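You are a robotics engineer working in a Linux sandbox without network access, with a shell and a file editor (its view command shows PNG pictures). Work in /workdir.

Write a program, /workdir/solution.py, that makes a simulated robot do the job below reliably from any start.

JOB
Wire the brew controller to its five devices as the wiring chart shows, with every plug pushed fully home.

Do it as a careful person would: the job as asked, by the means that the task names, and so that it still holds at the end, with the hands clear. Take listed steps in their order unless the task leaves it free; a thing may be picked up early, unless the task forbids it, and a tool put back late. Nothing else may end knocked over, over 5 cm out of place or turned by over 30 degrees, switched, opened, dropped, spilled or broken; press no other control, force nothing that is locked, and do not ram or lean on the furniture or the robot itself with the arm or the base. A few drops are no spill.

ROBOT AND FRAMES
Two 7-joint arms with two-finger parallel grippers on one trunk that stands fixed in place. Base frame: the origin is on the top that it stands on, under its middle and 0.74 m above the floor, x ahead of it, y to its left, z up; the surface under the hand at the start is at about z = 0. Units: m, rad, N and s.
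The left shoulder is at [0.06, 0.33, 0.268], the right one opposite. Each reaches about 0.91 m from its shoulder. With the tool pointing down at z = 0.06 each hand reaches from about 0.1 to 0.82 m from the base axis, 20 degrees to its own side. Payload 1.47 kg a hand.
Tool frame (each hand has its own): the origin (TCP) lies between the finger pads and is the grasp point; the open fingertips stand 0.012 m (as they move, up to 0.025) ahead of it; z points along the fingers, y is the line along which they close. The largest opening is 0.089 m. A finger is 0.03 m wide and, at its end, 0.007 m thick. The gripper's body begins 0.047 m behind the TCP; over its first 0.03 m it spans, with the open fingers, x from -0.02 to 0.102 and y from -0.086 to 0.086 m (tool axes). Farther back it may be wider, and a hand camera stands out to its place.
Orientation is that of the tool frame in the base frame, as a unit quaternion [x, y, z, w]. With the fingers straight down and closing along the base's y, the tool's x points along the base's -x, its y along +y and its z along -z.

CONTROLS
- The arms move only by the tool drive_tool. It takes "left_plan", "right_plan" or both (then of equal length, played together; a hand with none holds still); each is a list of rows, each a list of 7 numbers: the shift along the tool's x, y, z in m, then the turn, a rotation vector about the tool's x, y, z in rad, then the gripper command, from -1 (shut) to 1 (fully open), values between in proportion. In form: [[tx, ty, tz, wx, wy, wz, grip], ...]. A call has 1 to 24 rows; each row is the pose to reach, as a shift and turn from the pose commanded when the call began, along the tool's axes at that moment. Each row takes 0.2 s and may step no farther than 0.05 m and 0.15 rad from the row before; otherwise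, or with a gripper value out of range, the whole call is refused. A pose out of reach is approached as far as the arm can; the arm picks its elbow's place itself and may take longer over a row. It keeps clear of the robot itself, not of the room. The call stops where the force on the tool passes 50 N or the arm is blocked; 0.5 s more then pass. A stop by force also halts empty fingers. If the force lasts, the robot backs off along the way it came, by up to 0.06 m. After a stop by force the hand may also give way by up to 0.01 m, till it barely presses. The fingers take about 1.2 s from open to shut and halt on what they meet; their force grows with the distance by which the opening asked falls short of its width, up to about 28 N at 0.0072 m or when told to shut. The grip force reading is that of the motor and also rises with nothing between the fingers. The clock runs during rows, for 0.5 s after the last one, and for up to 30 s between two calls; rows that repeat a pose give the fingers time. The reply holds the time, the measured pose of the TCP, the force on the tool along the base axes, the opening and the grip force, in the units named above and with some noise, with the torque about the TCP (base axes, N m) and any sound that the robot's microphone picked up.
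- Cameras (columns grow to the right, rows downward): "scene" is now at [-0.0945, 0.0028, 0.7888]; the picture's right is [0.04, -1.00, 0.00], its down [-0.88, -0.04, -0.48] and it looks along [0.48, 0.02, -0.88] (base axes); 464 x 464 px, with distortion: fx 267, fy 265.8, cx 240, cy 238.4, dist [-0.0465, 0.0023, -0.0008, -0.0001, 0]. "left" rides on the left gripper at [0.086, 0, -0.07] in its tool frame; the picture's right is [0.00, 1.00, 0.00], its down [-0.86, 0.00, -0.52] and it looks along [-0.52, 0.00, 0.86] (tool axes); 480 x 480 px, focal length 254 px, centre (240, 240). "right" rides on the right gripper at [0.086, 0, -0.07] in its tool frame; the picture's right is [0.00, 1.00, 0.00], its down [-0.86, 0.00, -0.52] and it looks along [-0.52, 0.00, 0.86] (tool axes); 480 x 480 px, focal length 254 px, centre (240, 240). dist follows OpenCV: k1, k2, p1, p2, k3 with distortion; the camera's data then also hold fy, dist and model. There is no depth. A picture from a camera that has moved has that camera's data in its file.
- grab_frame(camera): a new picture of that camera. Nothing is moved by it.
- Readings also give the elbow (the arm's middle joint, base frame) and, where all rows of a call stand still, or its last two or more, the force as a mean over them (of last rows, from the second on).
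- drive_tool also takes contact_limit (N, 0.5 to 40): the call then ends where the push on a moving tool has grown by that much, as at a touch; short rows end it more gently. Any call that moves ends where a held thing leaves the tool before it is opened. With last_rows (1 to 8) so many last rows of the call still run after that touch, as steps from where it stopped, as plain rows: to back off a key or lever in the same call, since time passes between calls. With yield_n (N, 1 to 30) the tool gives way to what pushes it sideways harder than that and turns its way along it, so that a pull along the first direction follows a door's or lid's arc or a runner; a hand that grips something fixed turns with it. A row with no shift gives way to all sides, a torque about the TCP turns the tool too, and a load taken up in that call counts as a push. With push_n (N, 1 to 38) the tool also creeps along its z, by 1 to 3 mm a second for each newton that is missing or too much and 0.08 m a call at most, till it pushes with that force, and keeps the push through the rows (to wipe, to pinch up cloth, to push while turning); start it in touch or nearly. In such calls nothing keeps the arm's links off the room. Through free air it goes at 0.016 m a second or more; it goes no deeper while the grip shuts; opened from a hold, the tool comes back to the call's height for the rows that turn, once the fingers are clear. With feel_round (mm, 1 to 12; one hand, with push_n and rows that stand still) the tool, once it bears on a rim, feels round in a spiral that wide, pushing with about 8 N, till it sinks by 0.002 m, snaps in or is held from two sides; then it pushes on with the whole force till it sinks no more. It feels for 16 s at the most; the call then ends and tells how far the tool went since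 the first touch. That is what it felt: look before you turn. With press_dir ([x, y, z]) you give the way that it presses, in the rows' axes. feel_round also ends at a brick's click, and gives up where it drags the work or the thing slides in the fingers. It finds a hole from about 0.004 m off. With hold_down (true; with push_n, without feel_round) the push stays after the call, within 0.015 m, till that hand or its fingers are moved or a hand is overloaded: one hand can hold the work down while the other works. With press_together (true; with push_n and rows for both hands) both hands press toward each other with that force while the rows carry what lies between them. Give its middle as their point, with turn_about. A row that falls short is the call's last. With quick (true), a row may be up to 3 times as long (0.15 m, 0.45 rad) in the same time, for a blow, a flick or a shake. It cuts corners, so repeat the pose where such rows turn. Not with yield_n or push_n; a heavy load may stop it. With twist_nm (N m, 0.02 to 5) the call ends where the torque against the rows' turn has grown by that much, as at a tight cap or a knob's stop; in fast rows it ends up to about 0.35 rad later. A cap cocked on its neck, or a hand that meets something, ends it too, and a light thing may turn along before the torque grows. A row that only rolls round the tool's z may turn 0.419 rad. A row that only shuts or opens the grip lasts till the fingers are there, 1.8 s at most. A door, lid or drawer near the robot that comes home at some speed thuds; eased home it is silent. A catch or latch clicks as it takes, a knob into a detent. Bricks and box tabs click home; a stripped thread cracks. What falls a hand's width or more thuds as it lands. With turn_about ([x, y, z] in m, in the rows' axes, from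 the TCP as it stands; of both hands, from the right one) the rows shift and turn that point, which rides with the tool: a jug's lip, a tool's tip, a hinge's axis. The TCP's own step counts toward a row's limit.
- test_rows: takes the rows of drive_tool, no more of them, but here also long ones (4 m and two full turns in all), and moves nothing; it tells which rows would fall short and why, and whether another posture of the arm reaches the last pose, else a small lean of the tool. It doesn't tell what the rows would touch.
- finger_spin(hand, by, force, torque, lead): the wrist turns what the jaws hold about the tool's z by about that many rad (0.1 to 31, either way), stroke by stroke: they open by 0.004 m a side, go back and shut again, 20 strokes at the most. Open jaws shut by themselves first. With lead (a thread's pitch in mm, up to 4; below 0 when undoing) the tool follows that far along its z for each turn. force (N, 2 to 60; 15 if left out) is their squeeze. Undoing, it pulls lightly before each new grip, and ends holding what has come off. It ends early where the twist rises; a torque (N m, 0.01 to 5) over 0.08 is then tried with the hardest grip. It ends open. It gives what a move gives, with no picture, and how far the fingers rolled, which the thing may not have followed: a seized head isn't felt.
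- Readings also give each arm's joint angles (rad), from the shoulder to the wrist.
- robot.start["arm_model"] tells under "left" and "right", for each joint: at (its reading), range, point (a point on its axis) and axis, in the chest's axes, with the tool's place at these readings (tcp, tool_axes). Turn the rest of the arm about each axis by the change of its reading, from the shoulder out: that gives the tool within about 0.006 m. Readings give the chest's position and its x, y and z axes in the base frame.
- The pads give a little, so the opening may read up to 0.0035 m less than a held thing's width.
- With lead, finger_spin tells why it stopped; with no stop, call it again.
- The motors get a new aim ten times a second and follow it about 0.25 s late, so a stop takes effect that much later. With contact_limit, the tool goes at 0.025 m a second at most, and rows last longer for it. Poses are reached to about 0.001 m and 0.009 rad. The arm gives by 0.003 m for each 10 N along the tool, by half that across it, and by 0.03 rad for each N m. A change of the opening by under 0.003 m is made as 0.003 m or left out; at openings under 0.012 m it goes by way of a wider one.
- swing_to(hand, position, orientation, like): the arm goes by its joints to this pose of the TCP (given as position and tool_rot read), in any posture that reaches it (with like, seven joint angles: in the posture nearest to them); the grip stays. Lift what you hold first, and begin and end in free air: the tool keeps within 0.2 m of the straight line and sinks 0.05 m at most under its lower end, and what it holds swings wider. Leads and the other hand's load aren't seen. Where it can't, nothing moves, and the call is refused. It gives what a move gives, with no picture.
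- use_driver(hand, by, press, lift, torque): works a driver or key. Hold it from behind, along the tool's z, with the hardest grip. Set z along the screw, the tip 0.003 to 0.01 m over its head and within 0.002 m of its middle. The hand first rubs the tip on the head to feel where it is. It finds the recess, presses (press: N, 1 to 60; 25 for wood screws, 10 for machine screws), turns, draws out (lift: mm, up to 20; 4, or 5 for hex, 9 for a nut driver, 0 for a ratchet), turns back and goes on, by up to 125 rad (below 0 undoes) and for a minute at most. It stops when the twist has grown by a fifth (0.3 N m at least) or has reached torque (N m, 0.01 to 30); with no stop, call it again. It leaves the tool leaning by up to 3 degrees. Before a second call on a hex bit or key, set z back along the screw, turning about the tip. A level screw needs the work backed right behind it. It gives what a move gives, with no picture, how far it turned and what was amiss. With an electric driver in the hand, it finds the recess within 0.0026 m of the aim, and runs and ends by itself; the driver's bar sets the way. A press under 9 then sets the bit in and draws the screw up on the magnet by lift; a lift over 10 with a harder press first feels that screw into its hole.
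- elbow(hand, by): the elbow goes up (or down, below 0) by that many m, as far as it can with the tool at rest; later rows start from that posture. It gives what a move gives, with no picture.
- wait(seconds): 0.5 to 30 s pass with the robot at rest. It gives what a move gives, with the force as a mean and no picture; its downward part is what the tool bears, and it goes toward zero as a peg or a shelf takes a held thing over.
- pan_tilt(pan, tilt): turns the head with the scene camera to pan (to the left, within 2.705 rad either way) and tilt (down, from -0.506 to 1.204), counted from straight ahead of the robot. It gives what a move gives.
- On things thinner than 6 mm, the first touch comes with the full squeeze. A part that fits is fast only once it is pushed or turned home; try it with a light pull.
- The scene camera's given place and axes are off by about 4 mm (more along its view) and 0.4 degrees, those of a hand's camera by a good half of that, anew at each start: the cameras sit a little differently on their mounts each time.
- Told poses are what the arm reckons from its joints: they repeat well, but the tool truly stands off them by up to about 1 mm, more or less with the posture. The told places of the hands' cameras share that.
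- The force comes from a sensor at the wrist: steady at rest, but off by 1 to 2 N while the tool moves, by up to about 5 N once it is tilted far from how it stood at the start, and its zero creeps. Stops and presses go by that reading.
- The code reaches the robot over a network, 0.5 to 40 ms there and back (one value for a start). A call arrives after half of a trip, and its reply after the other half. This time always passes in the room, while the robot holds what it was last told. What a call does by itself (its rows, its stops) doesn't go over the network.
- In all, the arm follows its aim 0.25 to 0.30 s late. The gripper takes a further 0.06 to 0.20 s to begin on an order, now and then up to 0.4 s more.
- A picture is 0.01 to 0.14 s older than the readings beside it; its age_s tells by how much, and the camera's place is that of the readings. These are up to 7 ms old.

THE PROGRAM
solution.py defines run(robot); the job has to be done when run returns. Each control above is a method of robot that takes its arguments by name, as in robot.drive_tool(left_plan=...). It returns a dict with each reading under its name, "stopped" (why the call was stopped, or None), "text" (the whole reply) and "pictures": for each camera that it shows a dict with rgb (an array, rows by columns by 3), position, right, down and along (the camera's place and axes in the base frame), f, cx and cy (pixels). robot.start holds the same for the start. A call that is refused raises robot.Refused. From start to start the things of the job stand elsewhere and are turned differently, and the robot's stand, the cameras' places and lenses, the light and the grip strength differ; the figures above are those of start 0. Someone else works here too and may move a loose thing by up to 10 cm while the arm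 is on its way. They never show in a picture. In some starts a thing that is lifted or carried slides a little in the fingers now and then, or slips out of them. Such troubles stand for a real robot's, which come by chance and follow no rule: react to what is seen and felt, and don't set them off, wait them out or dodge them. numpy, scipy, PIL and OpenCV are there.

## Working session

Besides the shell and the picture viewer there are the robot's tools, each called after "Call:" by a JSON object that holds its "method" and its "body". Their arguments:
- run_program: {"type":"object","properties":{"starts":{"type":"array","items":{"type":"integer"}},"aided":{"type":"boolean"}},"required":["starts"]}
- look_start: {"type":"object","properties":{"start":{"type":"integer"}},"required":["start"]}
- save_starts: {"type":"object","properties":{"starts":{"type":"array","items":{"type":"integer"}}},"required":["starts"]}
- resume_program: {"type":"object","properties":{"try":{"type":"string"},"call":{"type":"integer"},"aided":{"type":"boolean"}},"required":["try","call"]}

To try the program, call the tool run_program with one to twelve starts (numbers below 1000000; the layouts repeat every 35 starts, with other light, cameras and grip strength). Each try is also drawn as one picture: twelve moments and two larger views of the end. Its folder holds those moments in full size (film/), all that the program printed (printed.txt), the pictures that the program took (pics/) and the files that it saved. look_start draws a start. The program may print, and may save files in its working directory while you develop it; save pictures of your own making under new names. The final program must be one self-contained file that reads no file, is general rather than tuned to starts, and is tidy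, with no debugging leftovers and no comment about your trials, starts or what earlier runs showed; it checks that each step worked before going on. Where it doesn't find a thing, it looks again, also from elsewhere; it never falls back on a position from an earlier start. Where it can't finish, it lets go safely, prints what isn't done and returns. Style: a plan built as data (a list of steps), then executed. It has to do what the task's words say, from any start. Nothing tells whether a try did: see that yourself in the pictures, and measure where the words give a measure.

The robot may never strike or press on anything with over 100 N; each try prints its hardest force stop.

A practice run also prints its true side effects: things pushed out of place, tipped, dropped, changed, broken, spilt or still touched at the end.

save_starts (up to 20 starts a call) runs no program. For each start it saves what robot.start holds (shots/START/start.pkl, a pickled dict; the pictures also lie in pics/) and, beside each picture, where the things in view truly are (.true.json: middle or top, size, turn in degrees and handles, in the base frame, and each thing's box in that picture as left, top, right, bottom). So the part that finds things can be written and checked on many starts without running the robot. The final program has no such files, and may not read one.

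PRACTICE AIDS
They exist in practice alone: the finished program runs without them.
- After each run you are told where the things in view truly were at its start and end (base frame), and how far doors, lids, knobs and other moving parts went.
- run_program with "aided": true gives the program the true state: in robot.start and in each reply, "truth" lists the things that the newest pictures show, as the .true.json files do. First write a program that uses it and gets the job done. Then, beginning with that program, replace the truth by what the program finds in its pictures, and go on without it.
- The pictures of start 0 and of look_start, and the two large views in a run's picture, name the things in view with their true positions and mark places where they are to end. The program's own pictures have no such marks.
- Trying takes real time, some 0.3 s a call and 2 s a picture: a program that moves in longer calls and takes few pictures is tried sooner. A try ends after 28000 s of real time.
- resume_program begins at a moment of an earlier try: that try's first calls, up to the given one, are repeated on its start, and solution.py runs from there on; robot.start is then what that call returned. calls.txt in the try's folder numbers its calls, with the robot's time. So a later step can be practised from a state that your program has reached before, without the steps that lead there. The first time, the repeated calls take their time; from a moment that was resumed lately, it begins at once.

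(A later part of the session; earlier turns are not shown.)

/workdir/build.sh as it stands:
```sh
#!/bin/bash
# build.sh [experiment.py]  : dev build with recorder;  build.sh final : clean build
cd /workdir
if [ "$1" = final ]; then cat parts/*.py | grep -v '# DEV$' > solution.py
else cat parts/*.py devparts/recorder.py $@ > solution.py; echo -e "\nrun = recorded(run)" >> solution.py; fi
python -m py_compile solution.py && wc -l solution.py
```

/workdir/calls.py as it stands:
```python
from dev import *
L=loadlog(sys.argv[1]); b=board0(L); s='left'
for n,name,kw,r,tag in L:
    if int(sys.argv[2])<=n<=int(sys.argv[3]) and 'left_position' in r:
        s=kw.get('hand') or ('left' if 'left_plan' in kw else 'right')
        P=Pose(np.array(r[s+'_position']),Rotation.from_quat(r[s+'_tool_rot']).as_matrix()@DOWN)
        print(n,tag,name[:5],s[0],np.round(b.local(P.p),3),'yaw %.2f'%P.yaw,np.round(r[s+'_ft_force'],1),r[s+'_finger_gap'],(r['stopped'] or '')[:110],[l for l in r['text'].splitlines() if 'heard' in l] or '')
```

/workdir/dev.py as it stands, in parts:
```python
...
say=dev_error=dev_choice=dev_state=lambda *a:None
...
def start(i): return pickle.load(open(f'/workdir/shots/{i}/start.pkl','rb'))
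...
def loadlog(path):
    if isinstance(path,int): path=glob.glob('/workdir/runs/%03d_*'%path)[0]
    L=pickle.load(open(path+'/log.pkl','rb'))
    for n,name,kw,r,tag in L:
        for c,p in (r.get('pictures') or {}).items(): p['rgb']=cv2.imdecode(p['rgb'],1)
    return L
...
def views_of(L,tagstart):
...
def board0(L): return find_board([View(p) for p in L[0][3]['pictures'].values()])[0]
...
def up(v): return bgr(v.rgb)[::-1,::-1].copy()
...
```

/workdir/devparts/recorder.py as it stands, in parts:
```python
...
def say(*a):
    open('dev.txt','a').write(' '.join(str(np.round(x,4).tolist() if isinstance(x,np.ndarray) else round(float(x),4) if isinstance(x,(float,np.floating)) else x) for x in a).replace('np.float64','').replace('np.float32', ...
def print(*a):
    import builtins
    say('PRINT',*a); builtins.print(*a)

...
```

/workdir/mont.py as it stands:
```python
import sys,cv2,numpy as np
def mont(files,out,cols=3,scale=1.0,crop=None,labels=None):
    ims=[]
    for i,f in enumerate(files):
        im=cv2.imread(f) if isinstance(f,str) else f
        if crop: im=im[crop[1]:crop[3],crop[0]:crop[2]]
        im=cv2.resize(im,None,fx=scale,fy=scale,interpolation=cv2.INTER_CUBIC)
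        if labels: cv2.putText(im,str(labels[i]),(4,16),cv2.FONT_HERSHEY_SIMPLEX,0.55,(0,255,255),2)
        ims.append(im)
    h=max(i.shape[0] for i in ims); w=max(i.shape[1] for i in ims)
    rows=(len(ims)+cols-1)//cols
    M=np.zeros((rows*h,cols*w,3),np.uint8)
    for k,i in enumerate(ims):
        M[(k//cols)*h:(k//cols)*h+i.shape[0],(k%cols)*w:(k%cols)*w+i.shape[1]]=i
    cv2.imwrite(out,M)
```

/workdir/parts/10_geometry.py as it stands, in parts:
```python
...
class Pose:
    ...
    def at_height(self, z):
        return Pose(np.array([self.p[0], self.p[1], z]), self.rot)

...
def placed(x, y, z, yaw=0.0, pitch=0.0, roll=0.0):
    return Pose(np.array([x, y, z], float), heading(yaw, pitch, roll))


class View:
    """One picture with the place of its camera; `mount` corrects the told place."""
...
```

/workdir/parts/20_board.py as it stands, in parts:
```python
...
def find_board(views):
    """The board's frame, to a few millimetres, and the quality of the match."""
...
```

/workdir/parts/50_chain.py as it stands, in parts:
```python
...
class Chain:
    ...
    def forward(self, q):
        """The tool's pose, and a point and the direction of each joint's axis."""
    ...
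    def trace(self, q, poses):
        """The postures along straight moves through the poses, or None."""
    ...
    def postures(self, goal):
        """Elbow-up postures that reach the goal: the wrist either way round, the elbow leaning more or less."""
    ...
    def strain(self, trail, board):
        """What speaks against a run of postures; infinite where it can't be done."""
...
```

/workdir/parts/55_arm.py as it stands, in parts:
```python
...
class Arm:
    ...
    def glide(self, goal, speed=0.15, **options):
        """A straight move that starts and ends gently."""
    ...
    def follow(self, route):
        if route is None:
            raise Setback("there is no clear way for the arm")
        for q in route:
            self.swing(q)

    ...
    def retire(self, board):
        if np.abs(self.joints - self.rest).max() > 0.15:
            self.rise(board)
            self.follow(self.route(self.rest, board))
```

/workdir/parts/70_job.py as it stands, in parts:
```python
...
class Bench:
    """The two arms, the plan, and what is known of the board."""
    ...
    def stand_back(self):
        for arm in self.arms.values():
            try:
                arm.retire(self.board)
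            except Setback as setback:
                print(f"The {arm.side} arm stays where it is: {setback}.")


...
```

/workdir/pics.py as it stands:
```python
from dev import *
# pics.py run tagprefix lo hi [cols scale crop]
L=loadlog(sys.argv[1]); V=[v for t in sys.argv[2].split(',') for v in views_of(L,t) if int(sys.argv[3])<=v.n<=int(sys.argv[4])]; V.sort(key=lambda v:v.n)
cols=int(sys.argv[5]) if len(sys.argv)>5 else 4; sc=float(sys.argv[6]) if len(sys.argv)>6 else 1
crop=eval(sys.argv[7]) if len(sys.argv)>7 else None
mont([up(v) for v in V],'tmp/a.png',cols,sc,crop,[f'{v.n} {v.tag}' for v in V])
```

```bash
cd /workdir; python brief.py 20 | cut -c1-260
```

```text
##### 020_start0
board 0.727 [0.464, -0.0003, -0.0001] -0.0004 15 |   .
38 yellow TEMP [-0.156, -0.2768] -0.17  | right cost 1.23 mess 0.00 grip -0.020     to None | n1 it found no way there; nothing moved.
68 yellow TEMP [-0.1559, -0.2769] -0.17  | right cost 1.74 mess 0.00 grip -0.020     to None | n1 it found no way there; nothing moved.
98 yellow TEMP [-0.1561, -0.2769] -0.17  | right cost 2.24 mess 0.00 grip -0.020     to None | n1 it found no way there; nothing moved.
131 yellow TEMP [-0.1564, -0.2771] -0.17  | right cost 2.73 mess 0.00 grip -0.020     to None | n1 it found no way there; nothing moved.
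161 yellow TEMP [-0.1564, -0.2769] -0.17  | right cost 3.24 mess 0.00 grip -0.020     to None | n1 it found no way there; nothing moved.
191 yellow TEMP [-0.1561, -0.2769] -0.17  | left cost 3.61 mess 0.00 grip -0.020     to None | n1 it found no way there; nothing moved.
220 yellow TEMP [-0.1564, -0.2769] -0.17  | right cost 3.75 mess 0.00 grip -0.020     to None | n1 it found no way there; nothing moved.
252 yellow TEMP [-0.1564, -0.2768] -0.17  | left cost 4.11 mess 0.00 grip -0.020     to None | n1 it found no way there; nothing moved.
281 yellow TEMP [-0.1566, -0.2766] -0.17  | right cost 4.25 mess 0.00 grip -0.020     to None | n1 it found no way there; nothing moved.
313 yellow TEMP [-0.1566, -0.2769] -0.17  | left cost 4.61 mess 0.00 grip -0.020     to None | n1 it found no way there; nothing moved.
342 yellow TEMP [-0.1562, -0.2771] -0.17  | right cost 4.75 mess 0.00 grip -0.020     to None | n1 it found no way there; nothing moved.
374 yellow TEMP [-0.1562, -0.2768] -0.17  | left cost 5.11 mess 0.00 grip -0.020     to None | n1 it found no way there; nothing moved.
460 white cFAN [-0.0612, -0.0965] -0.06  | right cost 0.08 mess 0.00 grip -0.020     to None  touch [2.9, 0.2, 0.5] felt [6.1, 0.1, 0.2] pushed [10.8, 0.4, -0.1] [-0.1, 3.3, 0.1] [-23.8, -0.4, 1.8] ['heard: snap']
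514 blue cpH [-0.0113, 0.0471] 1.08  | left cost 5.40 mess 0.44 cord 0.134     to [-0.174, -0.105]  stopped in row 2 (left hand): the force on the tool changed by as much as was asked; the commanded pose now lies on the row's line, as far along as the tool got
602 blue cpH [-0.0148, 0.0326] 0.91  | left cost 2.72 mess 0.00 cord 0.054     to [-0.126, -0.116]  
781 black BATTERY [-0.0045, 0.1411] 0.64  | left cost 3.08 mess 0.10 cord 0.062     to [-0.141, 0.144] | n1 no hand can get at the plug.
803 black BATTERY [-0.0046, 0.1416] 0.65  | left cost 3.10 mess 0.12 cord 0.062     to [-0.141, 0.143]  
835 black BATTERY [-0.0386, 0.1694] 0.11  | left cost 1.06 mess 0.02 grip -0.026  (0.0, -0.012, 0.013)   to None  touch [2.3, -0.1, 0.0] felt [4.7, 0.3, 3.7] pushed [11.3, 0.3, 2.7] [-0.1, -5.4, 0.1] [-33.0, -1.2, 1.2] ['heard: snap']
954 blue cpH [-0.0045, 0.0654] 1.11  | left cost 3.52 mess 0.00 cord 0.110    pitch -0.91 to [-0.138, -0.093]  seen blue 0.75 tilt 57 err [-7.7, 1.0, 4.6] -7 gap 0 the fingers don't hold the lead as they should.
983 blue cpH [-0.0063, 0.0656] 1.12  | left cost 5.04 mess 0.00 cord 0.110    pitch -1.03 to [-0.134, -0.09]  seen blue 0.77 tilt 57 err [-11.3, 1.3, 5.0] -5 gap 0 the fingers don't hold the lead as they should.
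1013 blue cpH [-0.0062, 0.0656] 1.16  | left cost 12.30 mess 1.69 cord 0.134     to [-0.179, -0.102] | n1 seen blue 0.76 tilt 57 err [-13.5, 1.3, 3.6] -11 no hand can get at the plug.
1036 blue cpH [-0.006, 0.0657] 1.16  | left cost 12.78 mess 1.77 cord 0.134     to [-0.168, -0.106] | n1 seen blue 0.75 tilt 57 err [-12.7, 1.1, 3.5] -12 no hand can get at the plug.
1059 blue cpH [-0.006, 0.0655] 1.16  | left cost 12.47 mess 1.71 cord 0.134     to [-0.168, -0.106] | n1 seen blue 0.75 tilt 57 err [-11.7, 1.3, 3.8] -10 no hand can get at the plug.
1082 blue cpH [-0.006, 0.0656] 1.16  | left cost 12.64 mess 1.74 cord 0.134     to [-0.178, -0.107] | n1 seen blue 0.77 tilt 57 err [-13.1, 1.3, 3.5] -11 no hand can get at the plug.
1105 blue cpH [-0.006, 0.0655] 1.16  | left cost 12.63 mess 1.74 cord 0.134     to [-0.178, -0.106] | n1 seen blue 0.76 tilt 57 err [-10.8, 1.5, 3.3] -10 no hand can get at the plug.
1128 blue cpH [-0.0061, 0.0656] 1.17  | left cost 13.18 mess 1.86 cord 0.134     to [-0.178, -0.102] | n1 seen blue 0.77 tilt 57 err [-12.3, 1.5, 3.8] -11 no hand can get at the plug.
1151 blue cpH [-0.006, 0.0653] 1.16  | left cost 12.75 mess 1.76 cord 0.134     to [-0.178, -0.106] | n1 seen blue 0.78 tilt 57 err [-12.5, 1.6, 4.0] -11 no hand can get at the plug.
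1174 blue cpH [-0.0062, 0.0651] 1.16  | left cost 12.33 mess 1.68 cord 0.134     to [-0.168, -0.106] | n1 seen blue 0.77 tilt 57 err [-12.0, 1.3, 3.3] -11 no hand can get at the plug. Not done: the yellow lead is not in TEMP.
Not done: the blue lead is not in controller pH. |   .
plain 6
##### 020_start5
board 0.7645 [0.5144, 0.0507, 0.0] -0.0002 15 |   .
40 red cHEAT [-0.155, 0.1315] -0.46  | left cost 2.01 mess 0.14 grip -0.020 tight    to None  
195 black cPOWER [-0.0159, 0.1381] -0.08  | left cost 2.61 mess 0.00 cord 0.030     to [-0.111, 0.118]  
501 yellow cTEMP [-0.0944, -0.2538] -0.21  | right cost 3.18 mess 0.00 cord 0.078     to [-0.254, -0.262]  
609 yellow cTEMP [-0.1283, -0.2613] -0.75  | right cost 3.85 mess 0.00 cord 0.078     to [-0.199, -0.197]  
652 yellow cTEMP [-0.1349, -0.2463] -0.92  | right cost 1.98 mess 0.23 grip -0.035    pitch -0.27 to None  touch [-0.7, 0.0, -0.8] felt [6.6, 0.7, -6.1] pushed [13.5, 0.1, -4.4] [-0.3, 4.8, -0.0] [-23.1, -3.2, 1.6] ['heard: snap'] All ten plugs are home.
seat 712 ('HEATER', -0.0005, 0.85) ('controller HEAT', 0.0005, 0.86) ('BATTERY', 0.0005, 0.78) ('controller POWER', -0.0015, 0.5) ('controller TEMP', -0.0005, 0.7) ('TEMP', -0.0005, 0.74) ('controller pH', -0.0005, 0.87) ('pH', -0.0005, 0.9) ('controller FAN',
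plain 8
##### 020_start6
board 0.7154 [0.4646, -0.0001, 0.0] 0.0006 15 |   .
312 blue cpH [-0.083, 0.02] 1.11  | left cost 0.13 mess 0.00 grip -0.020     to None  touch [1.7, -0.0, 1.0] felt [6.0, 0.3, 1.3] pushed [14.4, 0.2, 0.9] [0.0, -4.5, -0.0] [-22.5, 1.4, 1.9] ['heard: snap']
469 white FAN [-0.0706, -0.1732] 0.15  | right cost 0.30 mess 0.00 grip -0.020 tight    to None  stopped in row 2 (right hand): the force on the tool changed by as much as was asked; the commanded pose now lies on the row's line, as far along as the tool got.
506 white FAN [-0.0855, -0.181] -0.0  | right cost 1.60 mess 0.10 grip -0.032 tight (0.0, 0.012, 0.013)   to None  touch [3.0, 0.2, 0.9] felt [8.3, 0.9, -3.0] pushed [11.4, 0.4, -2.6] [0.1, 0.2, -0.1] [-20.2, 0.3, 4.2] ['heard: snap']
566 yellow cTEMP [-0.0817, -0.2027] 0.18  | right cost 0.62 mess 0.00 grip -0.020     to None  All ten plugs are home.
seat 626 ('HEATER', -0.0005, 0.87) ('controller HEAT', 0.0015, 0.84) ('BATTERY', 0.0015, 0.78) ('controller POWER', -0.0005, 0.41) ('controller TEMP', -0.0005, 0.7) ('TEMP', 0.0015, 0.75) ('controller pH', 0.0005, 0.86) ('pH', 0.0005, 0.87) ('controller FAN', 
plain 7
##### 020_start7
board 0.7623 [0.5141, 0.0004, 0.0] -0.0 15 |   .
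47 red HEATER [-0.0053, 0.2736] -0.12  | left cost 0.79 mess 0.00 grip -0.032     to None  stopped in row 1 (left hand): the force on the tool changed by as much as was asked; the commanded pose now lies on the row's line, as far along as the tool got.
460 black cPOWER [-0.1302, -0.0393] -0.54  | right cost 0.96 mess 0.01 grip -0.043     to None  touch [4.9, 0.3, -0.4]  pushed [10.4, -0.1, -2.5] [-0.3, 0.1, -0.3] [-21.2, -4.1, 4.8] ['heard: snap']
525 red HEATER [-0.007, 0.2737] -0.1  | left cost 0.92 mess 0.00 grip -0.020  (-0.02, 0.0, 0.013)   to None  
641 yellow cTEMP [-0.0592, -0.2653] -0.77  | right cost 0.74 mess 0.00 grip -0.026  (0.0, -0.012, 0.013)   to None  the fingers can't get down round the lead.
685 yellow cTEMP [-0.0532, -0.2636] -0.85  | right cost 2.05 mess 0.08 grip -0.042  (0.0, -0.034, 0.013)   to None  touch [4.8, -0.7, 0.8] felt [12.3, 0.2, -0.2] pushed [12.2, 0.7, -1.9] [-0.1, 4.4, 0.0] [-19.3, -3.1, 5.5] ['heard: snap'] All ten plugs are hom
seat 753 ('HEATER', -0.0005, 0.84) ('controller HEAT', 0.0005, 0.84) ('BATTERY', 0.0025, 0.64) ('controller POWER', -0.0025, 0.48) ('controller TEMP', -0.0005, 0.77) ('TEMP', 0.0005, 0.78) ('controller pH', -0.0005, 0.85) ('pH', -0.0005, 0.86) ('controller FAN
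plain 7
##### 020_start9
board 0.7471 [0.5147, -0.0999, 0.0001] 0.001 15 |   .
46 red HEATER [-0.0112, 0.3252] -0.32  | left cost 0.62 mess 0.00 grip -0.026     to None  
160 white cFAN [-0.1051, -0.0759] 0.26  | right cost 0.61 mess 0.00 grip -0.020     to None  touch [2.1, -0.1, 0.6] felt [6.2, 0.0, 0.2] pushed [10.1, 0.0, -0.0] [-0.1, 4.6, 0.2] [-19.3, 0.2, 5.8] ['heard: snap']
327 yellow cTEMP [-0.0437, -0.281] -0.56  | right cost 1.37 mess 0.04 grip -0.042 tight    to None  
554 black BATTERY [-0.078, 0.1828] 0.43  | left cost 0.24 mess 0.01 grip -0.020     to None  touch [1.5, 0.3, 0.7] felt [4.8, 0.3, 0.6] pushed [9.7, 0.3, -0.0] [-0.1, 4.8, -0.1] [-33.9, 0.8, 3.4] ['heard: snap'] All ten plugs are home.
seat 611 ('HEATER', -0.0005, 0.87) ('controller HEAT', 0.0005, 0.85) ('BATTERY', -0.0005, 0.74) ('controller POWER', 0.0035, 0.69) ('controller TEMP', -0.0015, 0.73) ('TEMP', 0.0005, 0.72) ('controller pH', -0.0005, 0.86) ('pH', -0.0005, 0.9) ('controller FAN'
plain 6
##### 020_start10
board 0.7415 [0.5149, 0.0502, 0.0001] -0.0006 15 |   .
410 black cPOWER [-0.1334, -0.0727] -1.33  | right cost 0.40 mess 0.00 grip -0.026     to None  
460 yellow cTEMP [-0.0575, -0.2358] -0.38  | right cost 1.19 mess 0.01 grip -0.026  (0.0, 0.012, 0.013)   to None  touch [-4.6, -0.3, 0.3] felt [4.3, -0.1, -0.2] pushed [9.2, -0.0, -0.1] [-0.3, 0.2, 0.0] [-21.8, -4.2, 3.1] ['heard: snap']
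526 white FAN [-0.0436, -0.1385] 0.3  | right cost 0.23 mess 0.00 grip -0.020     to None  All ten plugs are home.
seat 577 ('HEATER', -0.0005, 0.85) ('controller HEAT', 0.0005, 0.82) ('BATTERY', -0.0005, 0.74) ('controller POWER', -0.0015, 0.46) ('controller TEMP', 0.0035, 0.71) ('TEMP', -0.0005, 0.71) ('controller pH', -0.0005, 0.83) ('pH', -0.0005, 0.88) ('controller FA
plain 7
```

View /workdir/runs/020_start0/film.png

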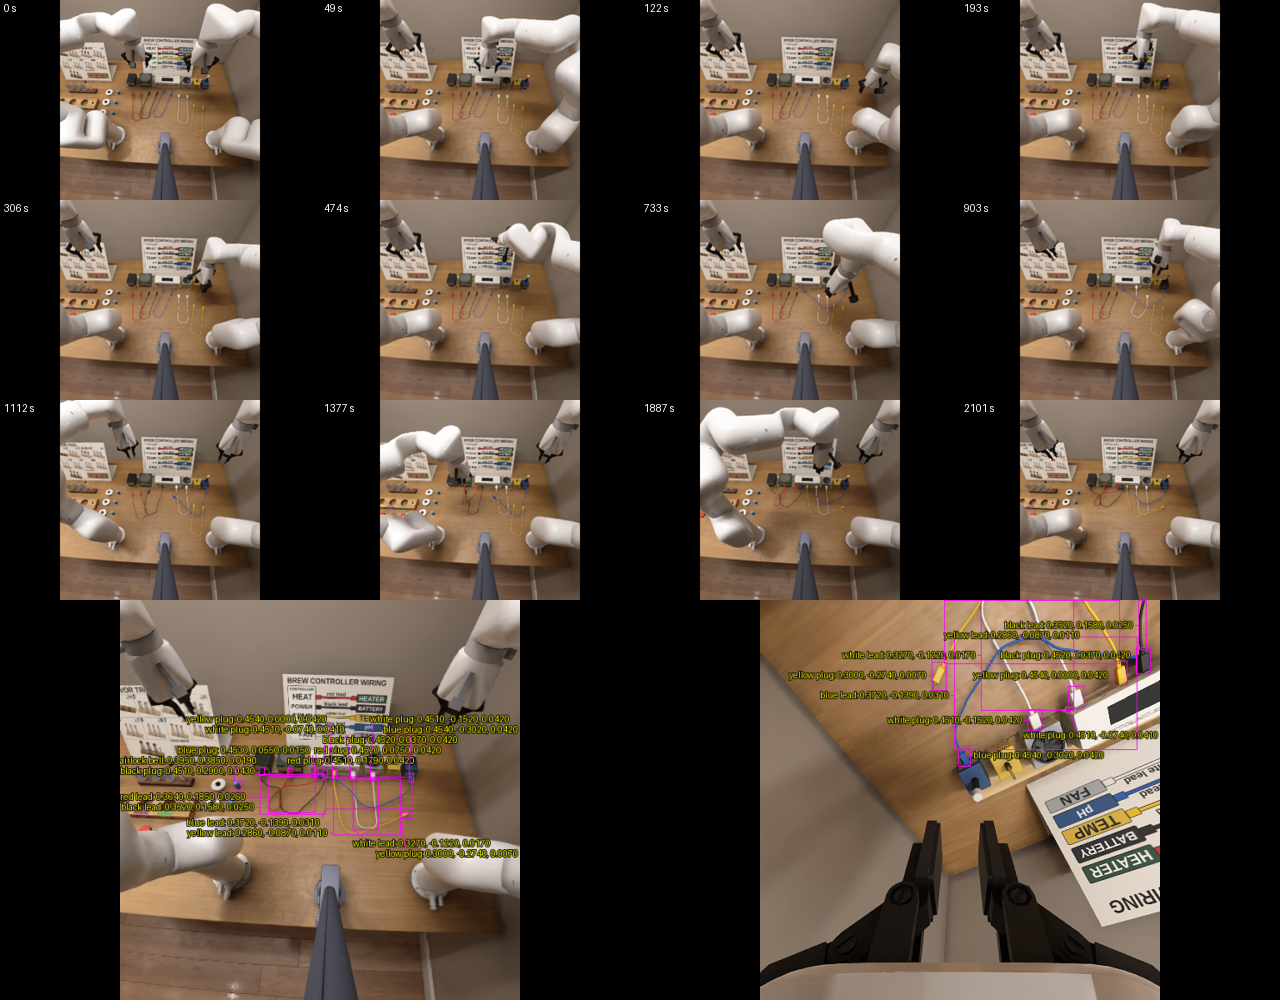

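```bash
cd /workdir && python - <<'E'
from dev import *
L=loadlog('runs/020_start0'); b=board0(L)
last=None
for n,name,kw,r,tag in L:
    if 44<=n<=60 or 198<=n<=214:
        if name=='swing_to':
            s=kw['hand']
            print(n,s,'REF' if 'refused' in r else '',np.round(kw['position'],3),np.round(kw['like'],2), '' if 'refused' in r else np.round(r[s+'_joint angles'],2))
E
python pics.py runs/020_start0 side,close 514 620 4 0.8
```

```text
44 right  [ 0.353 -0.211  0.193] [ 0.27 -0.29  0.05  2.42  0.11  1.25 -1.62] [ 0.3  -0.3   0.03  2.42  0.1   1.24 -1.61]
45 right  [ 0.357 -0.255  0.194] [ 0.05 -0.34  0.14  2.45  0.11  1.26 -0.5 ] [ 0.09 -0.34  0.1   2.45  0.1   1.26 -0.5 ]
46 right  [ 0.353 -0.299  0.194] [-0.16 -0.38  0.22  2.48  0.11  1.27  0.61] [-0.13 -0.38  0.19  2.48  0.1   1.26  0.61]
47 right  [ 0.343 -0.342  0.193] [-0.38 -0.43  0.31  2.51  0.11  1.28  1.72] [-0.38 -0.43  0.31  2.51  0.11  1.28  1.72]
48 right  [ 0.327 -0.383  0.19 ] [-0.59 -0.47  0.39  2.54  0.12  1.29  2.84] [-0.62 -0.48  0.41  2.54  0.13  1.29  2.83]
51 right  [ 0.561 -0.322  0.371] [-0.38 -0.45  0.44  2.39 -0.77  0.43  1.75] [-0.4  -0.46  0.46  2.39 -0.74  0.43  1.74]
52 right  [0.448 0.004 0.43 ] [-0.14 -0.43  0.47  2.25 -1.66 -0.44  0.68] [-0.13 -0.43  0.47  2.24 -1.69 -0.43  0.7 ]
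53 right  [ 0.188 -0.059  0.34 ] [ 0.1  -0.4   0.5   2.1  -2.55 -1.3  -0.39] [ 0.11 -0.4   0.49  2.1  -2.55 -1.3  -0.4 ]
53 right REF [ 0.288 -0.274  0.18 ] [-1.18 -0.63  1.02  2.47 -2.55 -1.11 -0.39] 
54 right  [ 0.434 -0.25   0.24 ] [ 0.67  0.51 -0.72  1.53 -2.82 -1.48 -0.1 ] [ 0.66  0.5  -0.71  1.53 -2.83 -1.48 -0.09]
57 right  [ 0.221 -0.12   0.321] [ 0.1  -0.4   0.5   2.1  -2.83 -1.3  -0.09] [ 0.09 -0.4   0.51  2.1  -2.83 -1.3  -0.1 ]
58 right  [0.354 0.102 0.466] [ 0.09 -0.4   0.5   2.1  -1.83 -0.43 -0.91] [ 0.09 -0.4   0.5   2.1  -1.82 -0.44 -0.92]
59 right  [ 0.51  -0.02   0.512] [ 0.1  -0.4   0.5   2.1  -0.83  0.43 -1.72] [ 0.1  -0.4   0.5   2.1  -0.84  0.43 -1.71]
60 right  [ 0.37  -0.075  0.335] [ 0.1  -0.4   0.5   2.1   0.17  1.3  -2.54] [ 0.11 -0.4   0.49  2.1   0.16  1.3  -2.53]
198 right  [ 0.357 -0.255  0.195] [ 0.06 -0.34  0.13  2.45  0.11  1.26 -0.51] [ 0.09 -0.34  0.1   2.45  0.1   1.25 -0.5 ]
199 right  [ 0.354 -0.299  0.195] [-0.16 -0.38  0.22  2.48  0.11  1.27  0.61] [-0.14 -0.38  0.2   2.48  0.1   1.27  0.62]
200 right  [ 0.344 -0.342  0.193] [-0.38 -0.43  0.31  2.51  0.11  1.28  1.72] [-0.38 -0.43  0.31  2.51  0.12  1.28  1.72]
201 right  [ 0.327 -0.383  0.19 ] [-0.59 -0.47  0.39  2.54  0.12  1.29  2.84] [-0.62 -0.48  0.42  2.54  0.13  1.29  2.83]
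204 right  [ 0.351 -0.366  0.228] [-0.53 -0.47  0.37  2.43  0.12  1.35  1.74] [-0.51 -0.46  0.36  2.43  0.11  1.35  1.74]
205 right  [ 0.37  -0.346  0.267] [-0.43 -0.46  0.33  2.32  0.11  1.42  0.65] [-0.4  -0.46  0.3   2.32  0.1   1.42  0.66]
206 right  [ 0.384 -0.325  0.307] [-0.34 -0.46  0.29  2.21  0.11  1.48 -0.43] [-0.33 -0.46  0.28  2.22  0.1   1.48 -0.43]
207 right  [ 0.392 -0.304  0.348] [-0.24 -0.45  0.24  2.11  0.1   1.54 -1.52] [-0.26 -0.46  0.26  2.11  0.11  1.54 -1.53]
208 right  [ 0.394 -0.284  0.388] [-0.15 -0.45  0.2   2.    0.1   1.6  -2.6 ] [-0.09 -0.44  0.16  2.    0.08  1.6  -2.58]
209 left  [0.507 0.089 0.328] [ 0.42  0.1   0.09  1.63 -0.02  1.42 -2.32] [ 0.3   0.1   0.22  1.63 -0.03  1.42 -2.31]
209 left REF [ 0.288 -0.274  0.18 ] [ 1.14  0.66  0.1   1.25 -0.07  1.23 -2.05] 
210 left  [0.434 0.25  0.24 ] [ 1.28 -0.2  -1.03  2.08 -0.1   1.41 -2.83] [ 1.22 -0.18 -0.98  2.08 -0.08  1.41 -2.85]
213 left  [ 0.434 -0.     0.24 ] [ 1.08  0.28 -0.5   1.66  0.27  1.45 -2.62] [ 1.04  0.27 -0.44  1.67  0.26  1.44 -2.6 ]
```

View /workdir/tmp/a.png

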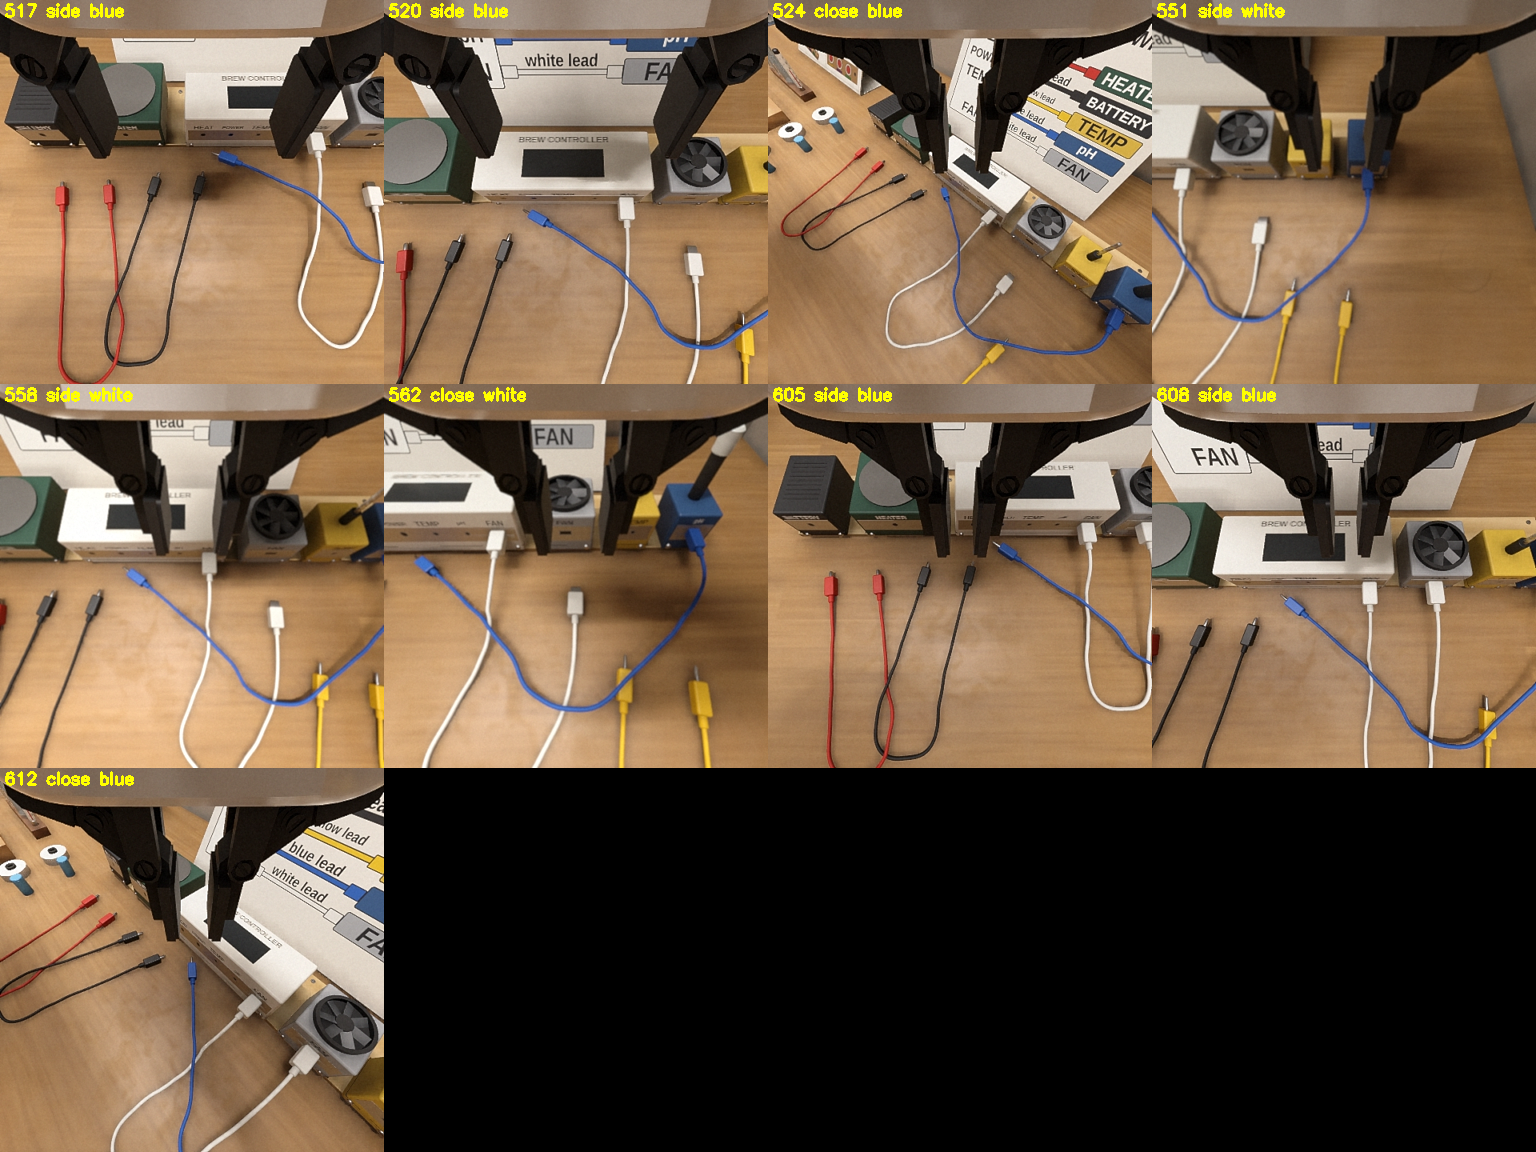

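```bash
cd /workdir && python calls.py runs/020_start0 612 628; grep -n "^== " runs/020_start0/dev.txt | sed -n '13,30p' | cut -c1-100; python pics.py runs/020_start0 survey 620 960 4 0.8 && python - <<'E'
from dev import *
L=loadlog('runs/020_start0'); V=[v for v in views_of(L,'survey') if 620<=v.n<=960 and abs(v.hand.p[1])<0.1]+[v for v in views_of(L,'side')+views_of(L,'close') if 954<=v.n<=970]
mont([up(v) for v in V],'tmp/a.png',4,0.8,None,[f'{v.n} {v.tag}' for v in V])
E
```

```text
613 take drive l [-0.064 -0.025  0.11 ] yaw 0.86 [-0.5  0.4  0.2] 0.0164  
614 take drive l [-0.064 -0.025  0.11 ] yaw 0.86 [-0.4  0.4  0.2] 0.0164  
615 take drive l [-0.064 -0.026  0.026] yaw 0.86 [-0.5  0.1  0.1] 0.0168  
616 take drive l [-0.064 -0.026  0.026] yaw 0.86 [-0.4  0.3  0. ] 0.0028  
617 take drive l [-0.1   -0.067  0.028] yaw 0.86 [-0.5  0.4  0.1] 0.0028  
618 take drive l [-0.099 -0.067  0.09 ] yaw 0.87 [-0.4  0.3 -0.4] 0.0028  
619 lay drive l [-0.094 -0.074  0.09 ] yaw 0.36 [-0.2  0.5 -0.3] 0.0028  
620 lay drive l [-0.125 -0.116  0.029] yaw 0.36 [0.2 2.1 2.6] 0.0028  
621 letgo drive l [-0.126 -0.116  0.029] yaw 0.36 [1.3 0.1 2.7] 0.014  
622 letgo drive l [-0.126 -0.116  0.269] yaw 0.36 [-0.5  0.4  0.1] 0.014  
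623 survey swing l [-0.032  0.25   0.24 ] yaw -0.00 [-0.5  0.1  0.1] 0.014  
624 survey drive l [-0.032  0.25   0.24 ] yaw -0.00 [-0.4  0.1  0.1] 0.014  
626 survey swing l [-0.031  0.002  0.24 ] yaw -0.00 [-0.6  0.2  0.1] 0.014  
627 survey drive l [-0.031  0.001  0.24 ] yaw -0.00 [-0.4  0.4 -0.1] 0.014  
38:== 403 blue pH [-0.0464, -0.0414] -0.34  unseen []
47:== 460 white controller FAN [-0.0612, -0.0965] -0.06  unseen []
56:== 514 blue controller pH [-0.0113, 0.0471] 1.08  unseen []
62:== 544 white FAN [-0.0635, -0.162] -0.0  unseen []
71:== 602 blue controller pH [-0.0148, 0.0326] 0.91  unseen []
77:== 633 black controller POWER [-0.0496, 0.0751] -0.25  unseen []
86:== 682 red controller HEAT [-0.0564, 0.2097] 0.35  unseen []
95:== 732 red HEATER [-0.0653, 0.2749] 0.48  unseen []
104:== 781 black BATTERY [-0.0045, 0.1411] 0.64  unseen []
108:== 803 black BATTERY [-0.0046, 0.1416] 0.65  unseen []
114:== 835 black BATTERY [-0.0386, 0.1694] 0.11  unseen []
123:== 894 yellow controller TEMP [-0.1443, -0.2095] -0.16  unseen []
132:== 954 blue controller pH [-0.0045, 0.0654] 1.11  unseen []
138:== 983 blue controller pH [-0.0063, 0.0656] 1.12  unseen []
144:== 1013 blue controller pH [-0.0062, 0.0656] 1.16  unseen []
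148:== 1036 blue controller pH [-0.006, 0.0657] 1.16  unseen []
152:== 1059 blue controller pH [-0.006, 0.0655] 1.16  unseen []
156:== 1082 blue controller pH [-0.006, 0.0656] 1.16  unseen []
```

View /workdir/tmp/a.png

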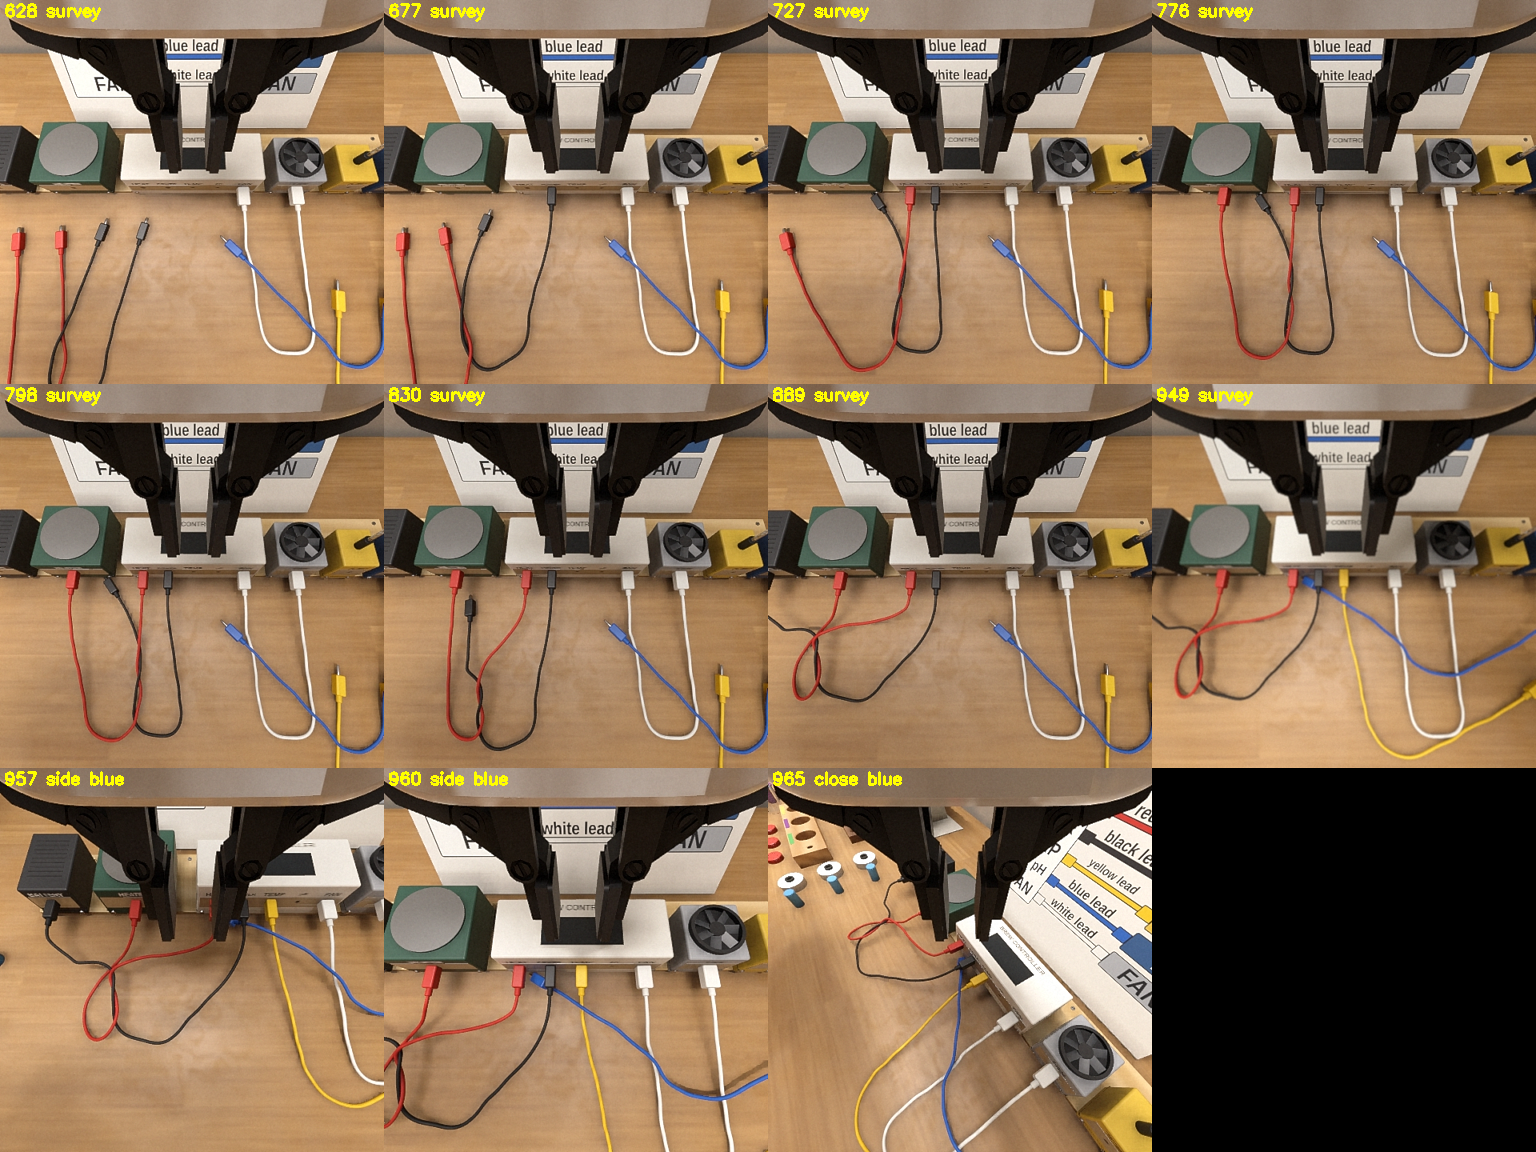

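```bash
cd /workdir && cat > t44.py <<'E'
from dev import *
import types
st=start(6); b=placed(0.464,0,0)
R=types.SimpleNamespace(start=st,Refused=Exception)
a=Arm(R,'right')
for ang in (0,0.3,0.7):
  for d in (0.2,0.21,0.22,0.23,0.24):
    p=placed(0.06+d*np.cos(ang),-0.33+d*np.sin(ang),0.028)
    Q=[q for q in a.chain.postures(p.at_height(0.18)) if q[5]>0]
    T=[a.chain.trace(q,[p]) for q in Q]
    print(ang,d,[(round(t[-1][2],1),round(t[-1][3],2)) for t in T if t][:7])
E
python t44.py | sed 's/np.float64//g'
cat > devparts/swings.py <<'E'

def run(robot):
    bench = Bench(robot, [])
    bench.board = find_board([View(p) for p in robot.start["pictures"].values()])[0]
    bench.stand_back()
    for side, sign in (("right", -1), ("left", 1)):
        arm = bench.arms[side]
        for x, y in ((0.24, 0.28), (0.21, 0.2)):
            goal = placed(x, sign * y, 0.18)
            for q in [q for q in arm.chain.postures(goal) if q[5] < 0][::2]:
                route = arm.route(q, bench.board)
                low = arm.chain.trace(q, [goal.at_height(0.04)])
                cost = arm.chain.strain(low, bench.board)
                if not route or cost == np.inf:
                    say(side, x, y, q.round(2), 'no route', cost); continue
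                try:
                    arm.follow(route); res = 'ok'
                    say('   down', arm.glide(goal.at_height(0.06)), arm.pose.p, arm.joints.round(2), arm.glide(goal))
                except Setback as e:
                    res = str(e)
                say(side, x, y, q.round(2), round(cost, 2), arm.chain.forward(q)[1][3].round(2), res, arm.joints.round(2))
        arm.retire(bench.board)
E
./build.sh devparts/swings.py
```

```text
0 0.2 [((-1.0), (3.13)), ((-1.1), (3.12)), ((-1.0), (3.13)), ((-1.0), (3.13)), ((-1.0), (3.13)), ((-1.0), (3.13)), ((1.0), (3.13))]
0 0.21 [((-0.7), (3.13)), ((-0.7), (3.13)), ((-0.7), (3.13)), ((-0.7), (3.13)), ((-0.7), (3.12)), ((-0.9), (3.11)), ((0.7), (3.12))]
0 0.22 [((-0.2), (3.12)), ((-0.4), (3.12)), ((-0.5), (3.11)), ((-0.6), (3.1)), ((-0.7), (3.09)), ((-0.9), (3.08)), ((0.2), (3.12))]
0 0.23 [((-0.2), (3.09)), ((-0.4), (3.08)), ((-0.5), (3.08)), ((-0.6), (3.07)), ((-0.7), (3.06)), ((-0.9), (3.05)), ((-1.0), (3.03))]
0 0.24 [((-0.2), (3.05)), ((-0.4), (3.05)), ((-0.5), (3.05)), ((-0.6), (3.04)), ((-0.7), (3.03)), ((-0.9), (3.02)), ((-1.0), (3.01))]
0.3 0.2 [((-1.1), (3.12)), ((-1.0), (3.13)), ((-1.0), (3.13)), ((-1.1), (3.12)), ((-1.0), (3.13)), ((-1.0), (3.13)), ((-1.0), (3.13))]
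0.3 0.21 [((-0.7), (3.12)), ((-0.7), (3.12)), ((-0.7), (3.13)), ((-0.7), (3.13)), ((-0.7), (3.13)), ((-0.7), (3.12)), ((-0.9), (3.11))]
0.3 0.22 [((0.0), (3.12)), ((-0.1), (3.12)), ((-0.2), (3.12)), ((-0.3), (3.12)), ((-0.4), (3.11)), ((-0.6), (3.1)), ((-0.7), (3.09))]
0.3 0.23 [((0.0), (3.09)), ((-0.1), (3.09)), ((-0.2), (3.09)), ((-0.3), (3.08)), ((-0.5), (3.08)), ((-0.6), (3.07)), ((-0.7), (3.06))]
0.3 0.24 [((0.0), (3.06)), ((-0.2), (3.05)), ((-0.3), (3.05)), ((-0.5), (3.05)), ((-0.6), (3.04)), ((-0.7), (3.03)), ((-0.9), (3.02))]
0.7 0.2 [((1.0), (3.13)), ((-1.1), (3.12)), ((-1.0), (3.13)), ((-1.0), (3.13)), ((-1.1), (3.12)), ((-1.0), (3.13)), ((-1.0), (3.13))]
0.7 0.21 [((0.7), (3.12)), ((-0.7), (3.12)), ((-0.7), (3.12)), ((-0.7), (3.12)), ((-0.7), (3.13)), ((-0.7), (3.13)), ((-0.7), (3.13))]
0.7 0.22 [((0.1), (3.12)), ((-0.1), (3.12)), ((-0.2), (3.12)), ((-0.3), (3.12)), ((-0.4), (3.11)), ((-0.5), (3.11)), ((-0.7), (3.1))]
0.7 0.23 [((0.1), (3.09)), ((-0.1), (3.09)), ((-0.2), (3.09)), ((-0.3), (3.09)), ((-0.4), (3.08)), ((-0.5), (3.07)), ((-0.7), (3.07))]
0.7 0.24 [((0.1), (3.06)), ((-0.2), (3.06)), ((-0.3), (3.05)), ((-0.4), (3.05)), ((-0.6), (3.04)), ((-0.7), (3.03)), ((-0.8), (3.03))]
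1511 solution.py
```

Call:
{"method": "run_program", "body": {"starts": [0], "aided": true}}

```text
start 0: the program ran to its end; ended at 80 s after 49 calls; force stops 0; side effects: none; picture: runs/021_start0/film.png
truly, at the start (base frame, m): red lead middle [0.263, 0.216, 0.003]; red plug middle [0.388, 0.271, 0.007], turned -79.0 degrees; red plug middle [0.391, 0.205, 0.007], turned -80.0 degrees; black lead middle [0.279, 0.141, 0.004]; black plug middle [0.403, 0.142, 0.007], turned -105.0 degrees; black plug middle [0.404, 0.079, 0.007], turned -105.0 degrees; blue lead middle [0.296, 0.038, 0.003]; blue plug middle [0.431, 0.027, 0.007], turned -109.0 degrees; blue plug middle [0.409, -0.037, 0.007], turned -109.0 degrees; white lead middle [0.261, -0.125, 0.003]; white plug middle [0.391, -0.095, 0.007], turned -92.0 degrees; white plug middle [0.388, -0.163, 0.007], turned -92.0 degrees; yellow lead middle [0.175, -0.219, 0.003]; yellow plug middle [0.309, -0.208, 0.007], turned -100.0 degrees; yellow plug middle [0.298, -0.275, 0.007], turned -100.0 degrees; airlock bell middle [0.395, 0.385, 0.019], turned -90.0 degrees
truly, at the end (base frame, m): red lead middle [0.263, 0.216, 0.003]; red plug middle [0.388, 0.271, 0.007], turned -79.0 degrees; red plug middle [0.391, 0.205, 0.007], turned -80.0 degrees; black lead middle [0.279, 0.141, 0.004]; black plug middle [0.403, 0.142, 0.007], turned -105.0 degrees; black plug middle [0.404, 0.079, 0.007], turned -105.0 degrees; blue lead middle [0.296, 0.038, 0.003]; blue plug middle [0.431, 0.027, 0.007], turned -109.0 degrees; blue plug middle [0.409, -0.037, 0.007], turned -109.0 degrees; white lead middle [0.261, -0.125, 0.003]; white plug middle [0.391, -0.095, 0.007], turned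 -92.0 degrees; white plug middle [0.388, -0.163, 0.007], turned -92.0 degrees; yellow lead middle [0.175, -0.219, 0.003]; yellow plug middle [0.309, -0.208, 0.007], turned -100.0 degrees; yellow plug middle [0.298, -0.275, 0.007], turned -100.0 degrees; airlock bell middle [0.395, 0.385, 0.019], turned -90.0 degrees
```

```bash
cd /workdir && cut -c1-220 runs/021_start0/dev.txt; cat runs/021_start0/printed.txt | tail -5
```

```text
   down None [0.2393, -0.2794, 0.0596] [0.74, -0.1, -0.44, 2.71, 3.05, -0.52, 0.39] None
right 0.24 0.28 [0.73, -0.42, -0.34, 2.57, 2.98, -0.98, 0.52] 2.25 [0.02, -0.39, 0.56] ok [0.71, -0.42, -0.32, 2.57, 2.98, -0.98, 0.5]
right 0.24 0.28 [1.15, -0.52, -0.61, 2.59, 2.8, -1.02, 0.79] no route inf
right 0.24 0.28 [1.51, -0.71, -0.79, 2.62, 2.6, -1.13, 1.11] no route inf
right 0.24 0.28 [-0.34, -0.45, 0.44, 2.58, -2.92, -0.99, -0.06] 1.12 [-0.01, -0.28, 0.55] it found no way there; nothing moved [-0.1, -0.44, 0.26, 2.58, -1.74, -0.97, 0.05]
right 0.24 0.28 [-0.73, -0.58, 0.68, 2.6, -2.73, -1.05, -0.35] 0.56 [-0.01, -0.22, 0.54] it found no way there; nothing moved [-0.1, -0.44, 0.26, 2.58, -1.74, -0.97, 0.05]
right 0.21 0.2 [1.24, -0.39, -0.4, 2.54, 2.96, -0.97, 0.97] no route inf
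right 0.21 0.2 [1.65, -0.5, -0.67, 2.55, 2.79, -1.02, 1.23] no route inf
right 0.21 0.2 [2.0, -0.7, -0.85, 2.59, 2.58, -1.13, 1.55] no route 1.7791
right 0.21 0.2 [0.06, -0.41, 0.49, 2.54, -2.91, -0.98, 0.38] no route inf
right 0.21 0.2 [-0.34, -0.55, 0.74, 2.56, -2.73, -1.04, 0.1] 0.92 [-0.04, -0.26, 0.54] it found no way there; nothing moved [-0.1, -0.44, 0.26, 2.58, -1.74, -0.97, 0.05]
   down None [0.24, 0.2792, 0.0597] [0.74, -0.1, -0.43, 2.71, 3.06, -0.52, 0.38] None
left 0.24 0.28 [0.73, -0.42, -0.34, 2.57, 2.98, -0.98, 0.52] 1.14 [0.02, 0.39, 0.56] ok [0.71, -0.42, -0.32, 2.57, 2.99, -0.98, 0.5]
   down None [0.2397, 0.2803, 0.0594] [1.2, -0.16, -0.83, 2.72, 2.91, -0.53, 0.58] None
left 0.24 0.28 [1.14, -0.52, -0.61, 2.59, 2.8, -1.02, 0.79] 1.09 [0.04, 0.44, 0.54] ok [1.11, -0.52, -0.58, 2.59, 2.82, -1.01, 0.77]
   down None [0.2401, 0.281, 0.0594] [1.65, -0.35, -1.14, 2.77, 2.56, -0.61, 1.03] None
left 0.24 0.28 [1.51, -0.71, -0.79, 2.62, 2.6, -1.13, 1.1] 0.41 [0.09, 0.5, 0.51] ok [1.44, -0.67, -0.77, 2.61, 2.64, -1.1, 1.04]
left 0.24 0.28 [-0.34, -0.45, 0.44, 2.58, -2.92, -0.99, -0.06] 1.12 [-0.01, 0.28, 0.55] it found no way there; nothing moved [0.04, -0.49, 0.18, 2.59, -1.81, -1.0, 0.16]
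left 0.24 0.28 [-0.73, -0.58, 0.68, 2.6, -2.73, -1.05, -0.35] 0.55 [-0.01, 0.22, 0.54] it found no way there; nothing moved [0.04, -0.49, 0.18, 2.59, -1.81, -1.0, 0.16]
left 0.21 0.2 [1.24, -0.39, -0.4, 2.54, 2.96, -0.97, 0.97] no route inf
left 0.21 0.2 [1.65, -0.5, -0.67, 2.55, 2.79, -1.02, 1.23] no route inf
   down None [0.2107, 0.2006, 0.0608] [2.19, -0.34, -1.24, 2.72, 2.56, -0.62, 1.45] None
left 0.21 0.2 [2.0, -0.7, -0.85, 2.59, 2.58, -1.13, 1.55] 0.44 [0.16, 0.46, 0.51] ok [1.92, -0.64, -0.82, 2.58, 2.63, -1.09, 1.47]
left 0.21 0.2 [0.06, -0.41, 0.49, 2.54, -2.91, -0.98, 0.38] no route inf
left 0.21 0.2 [-0.34, -0.55, 0.74, 2.56, -2.72, -1.04, 0.1] 0.9 [-0.04, 0.26, 0.54] it found no way there; nothing moved [0.15, -0.56, 0.4, 2.57, -1.66, -1.03, 0.38]
```

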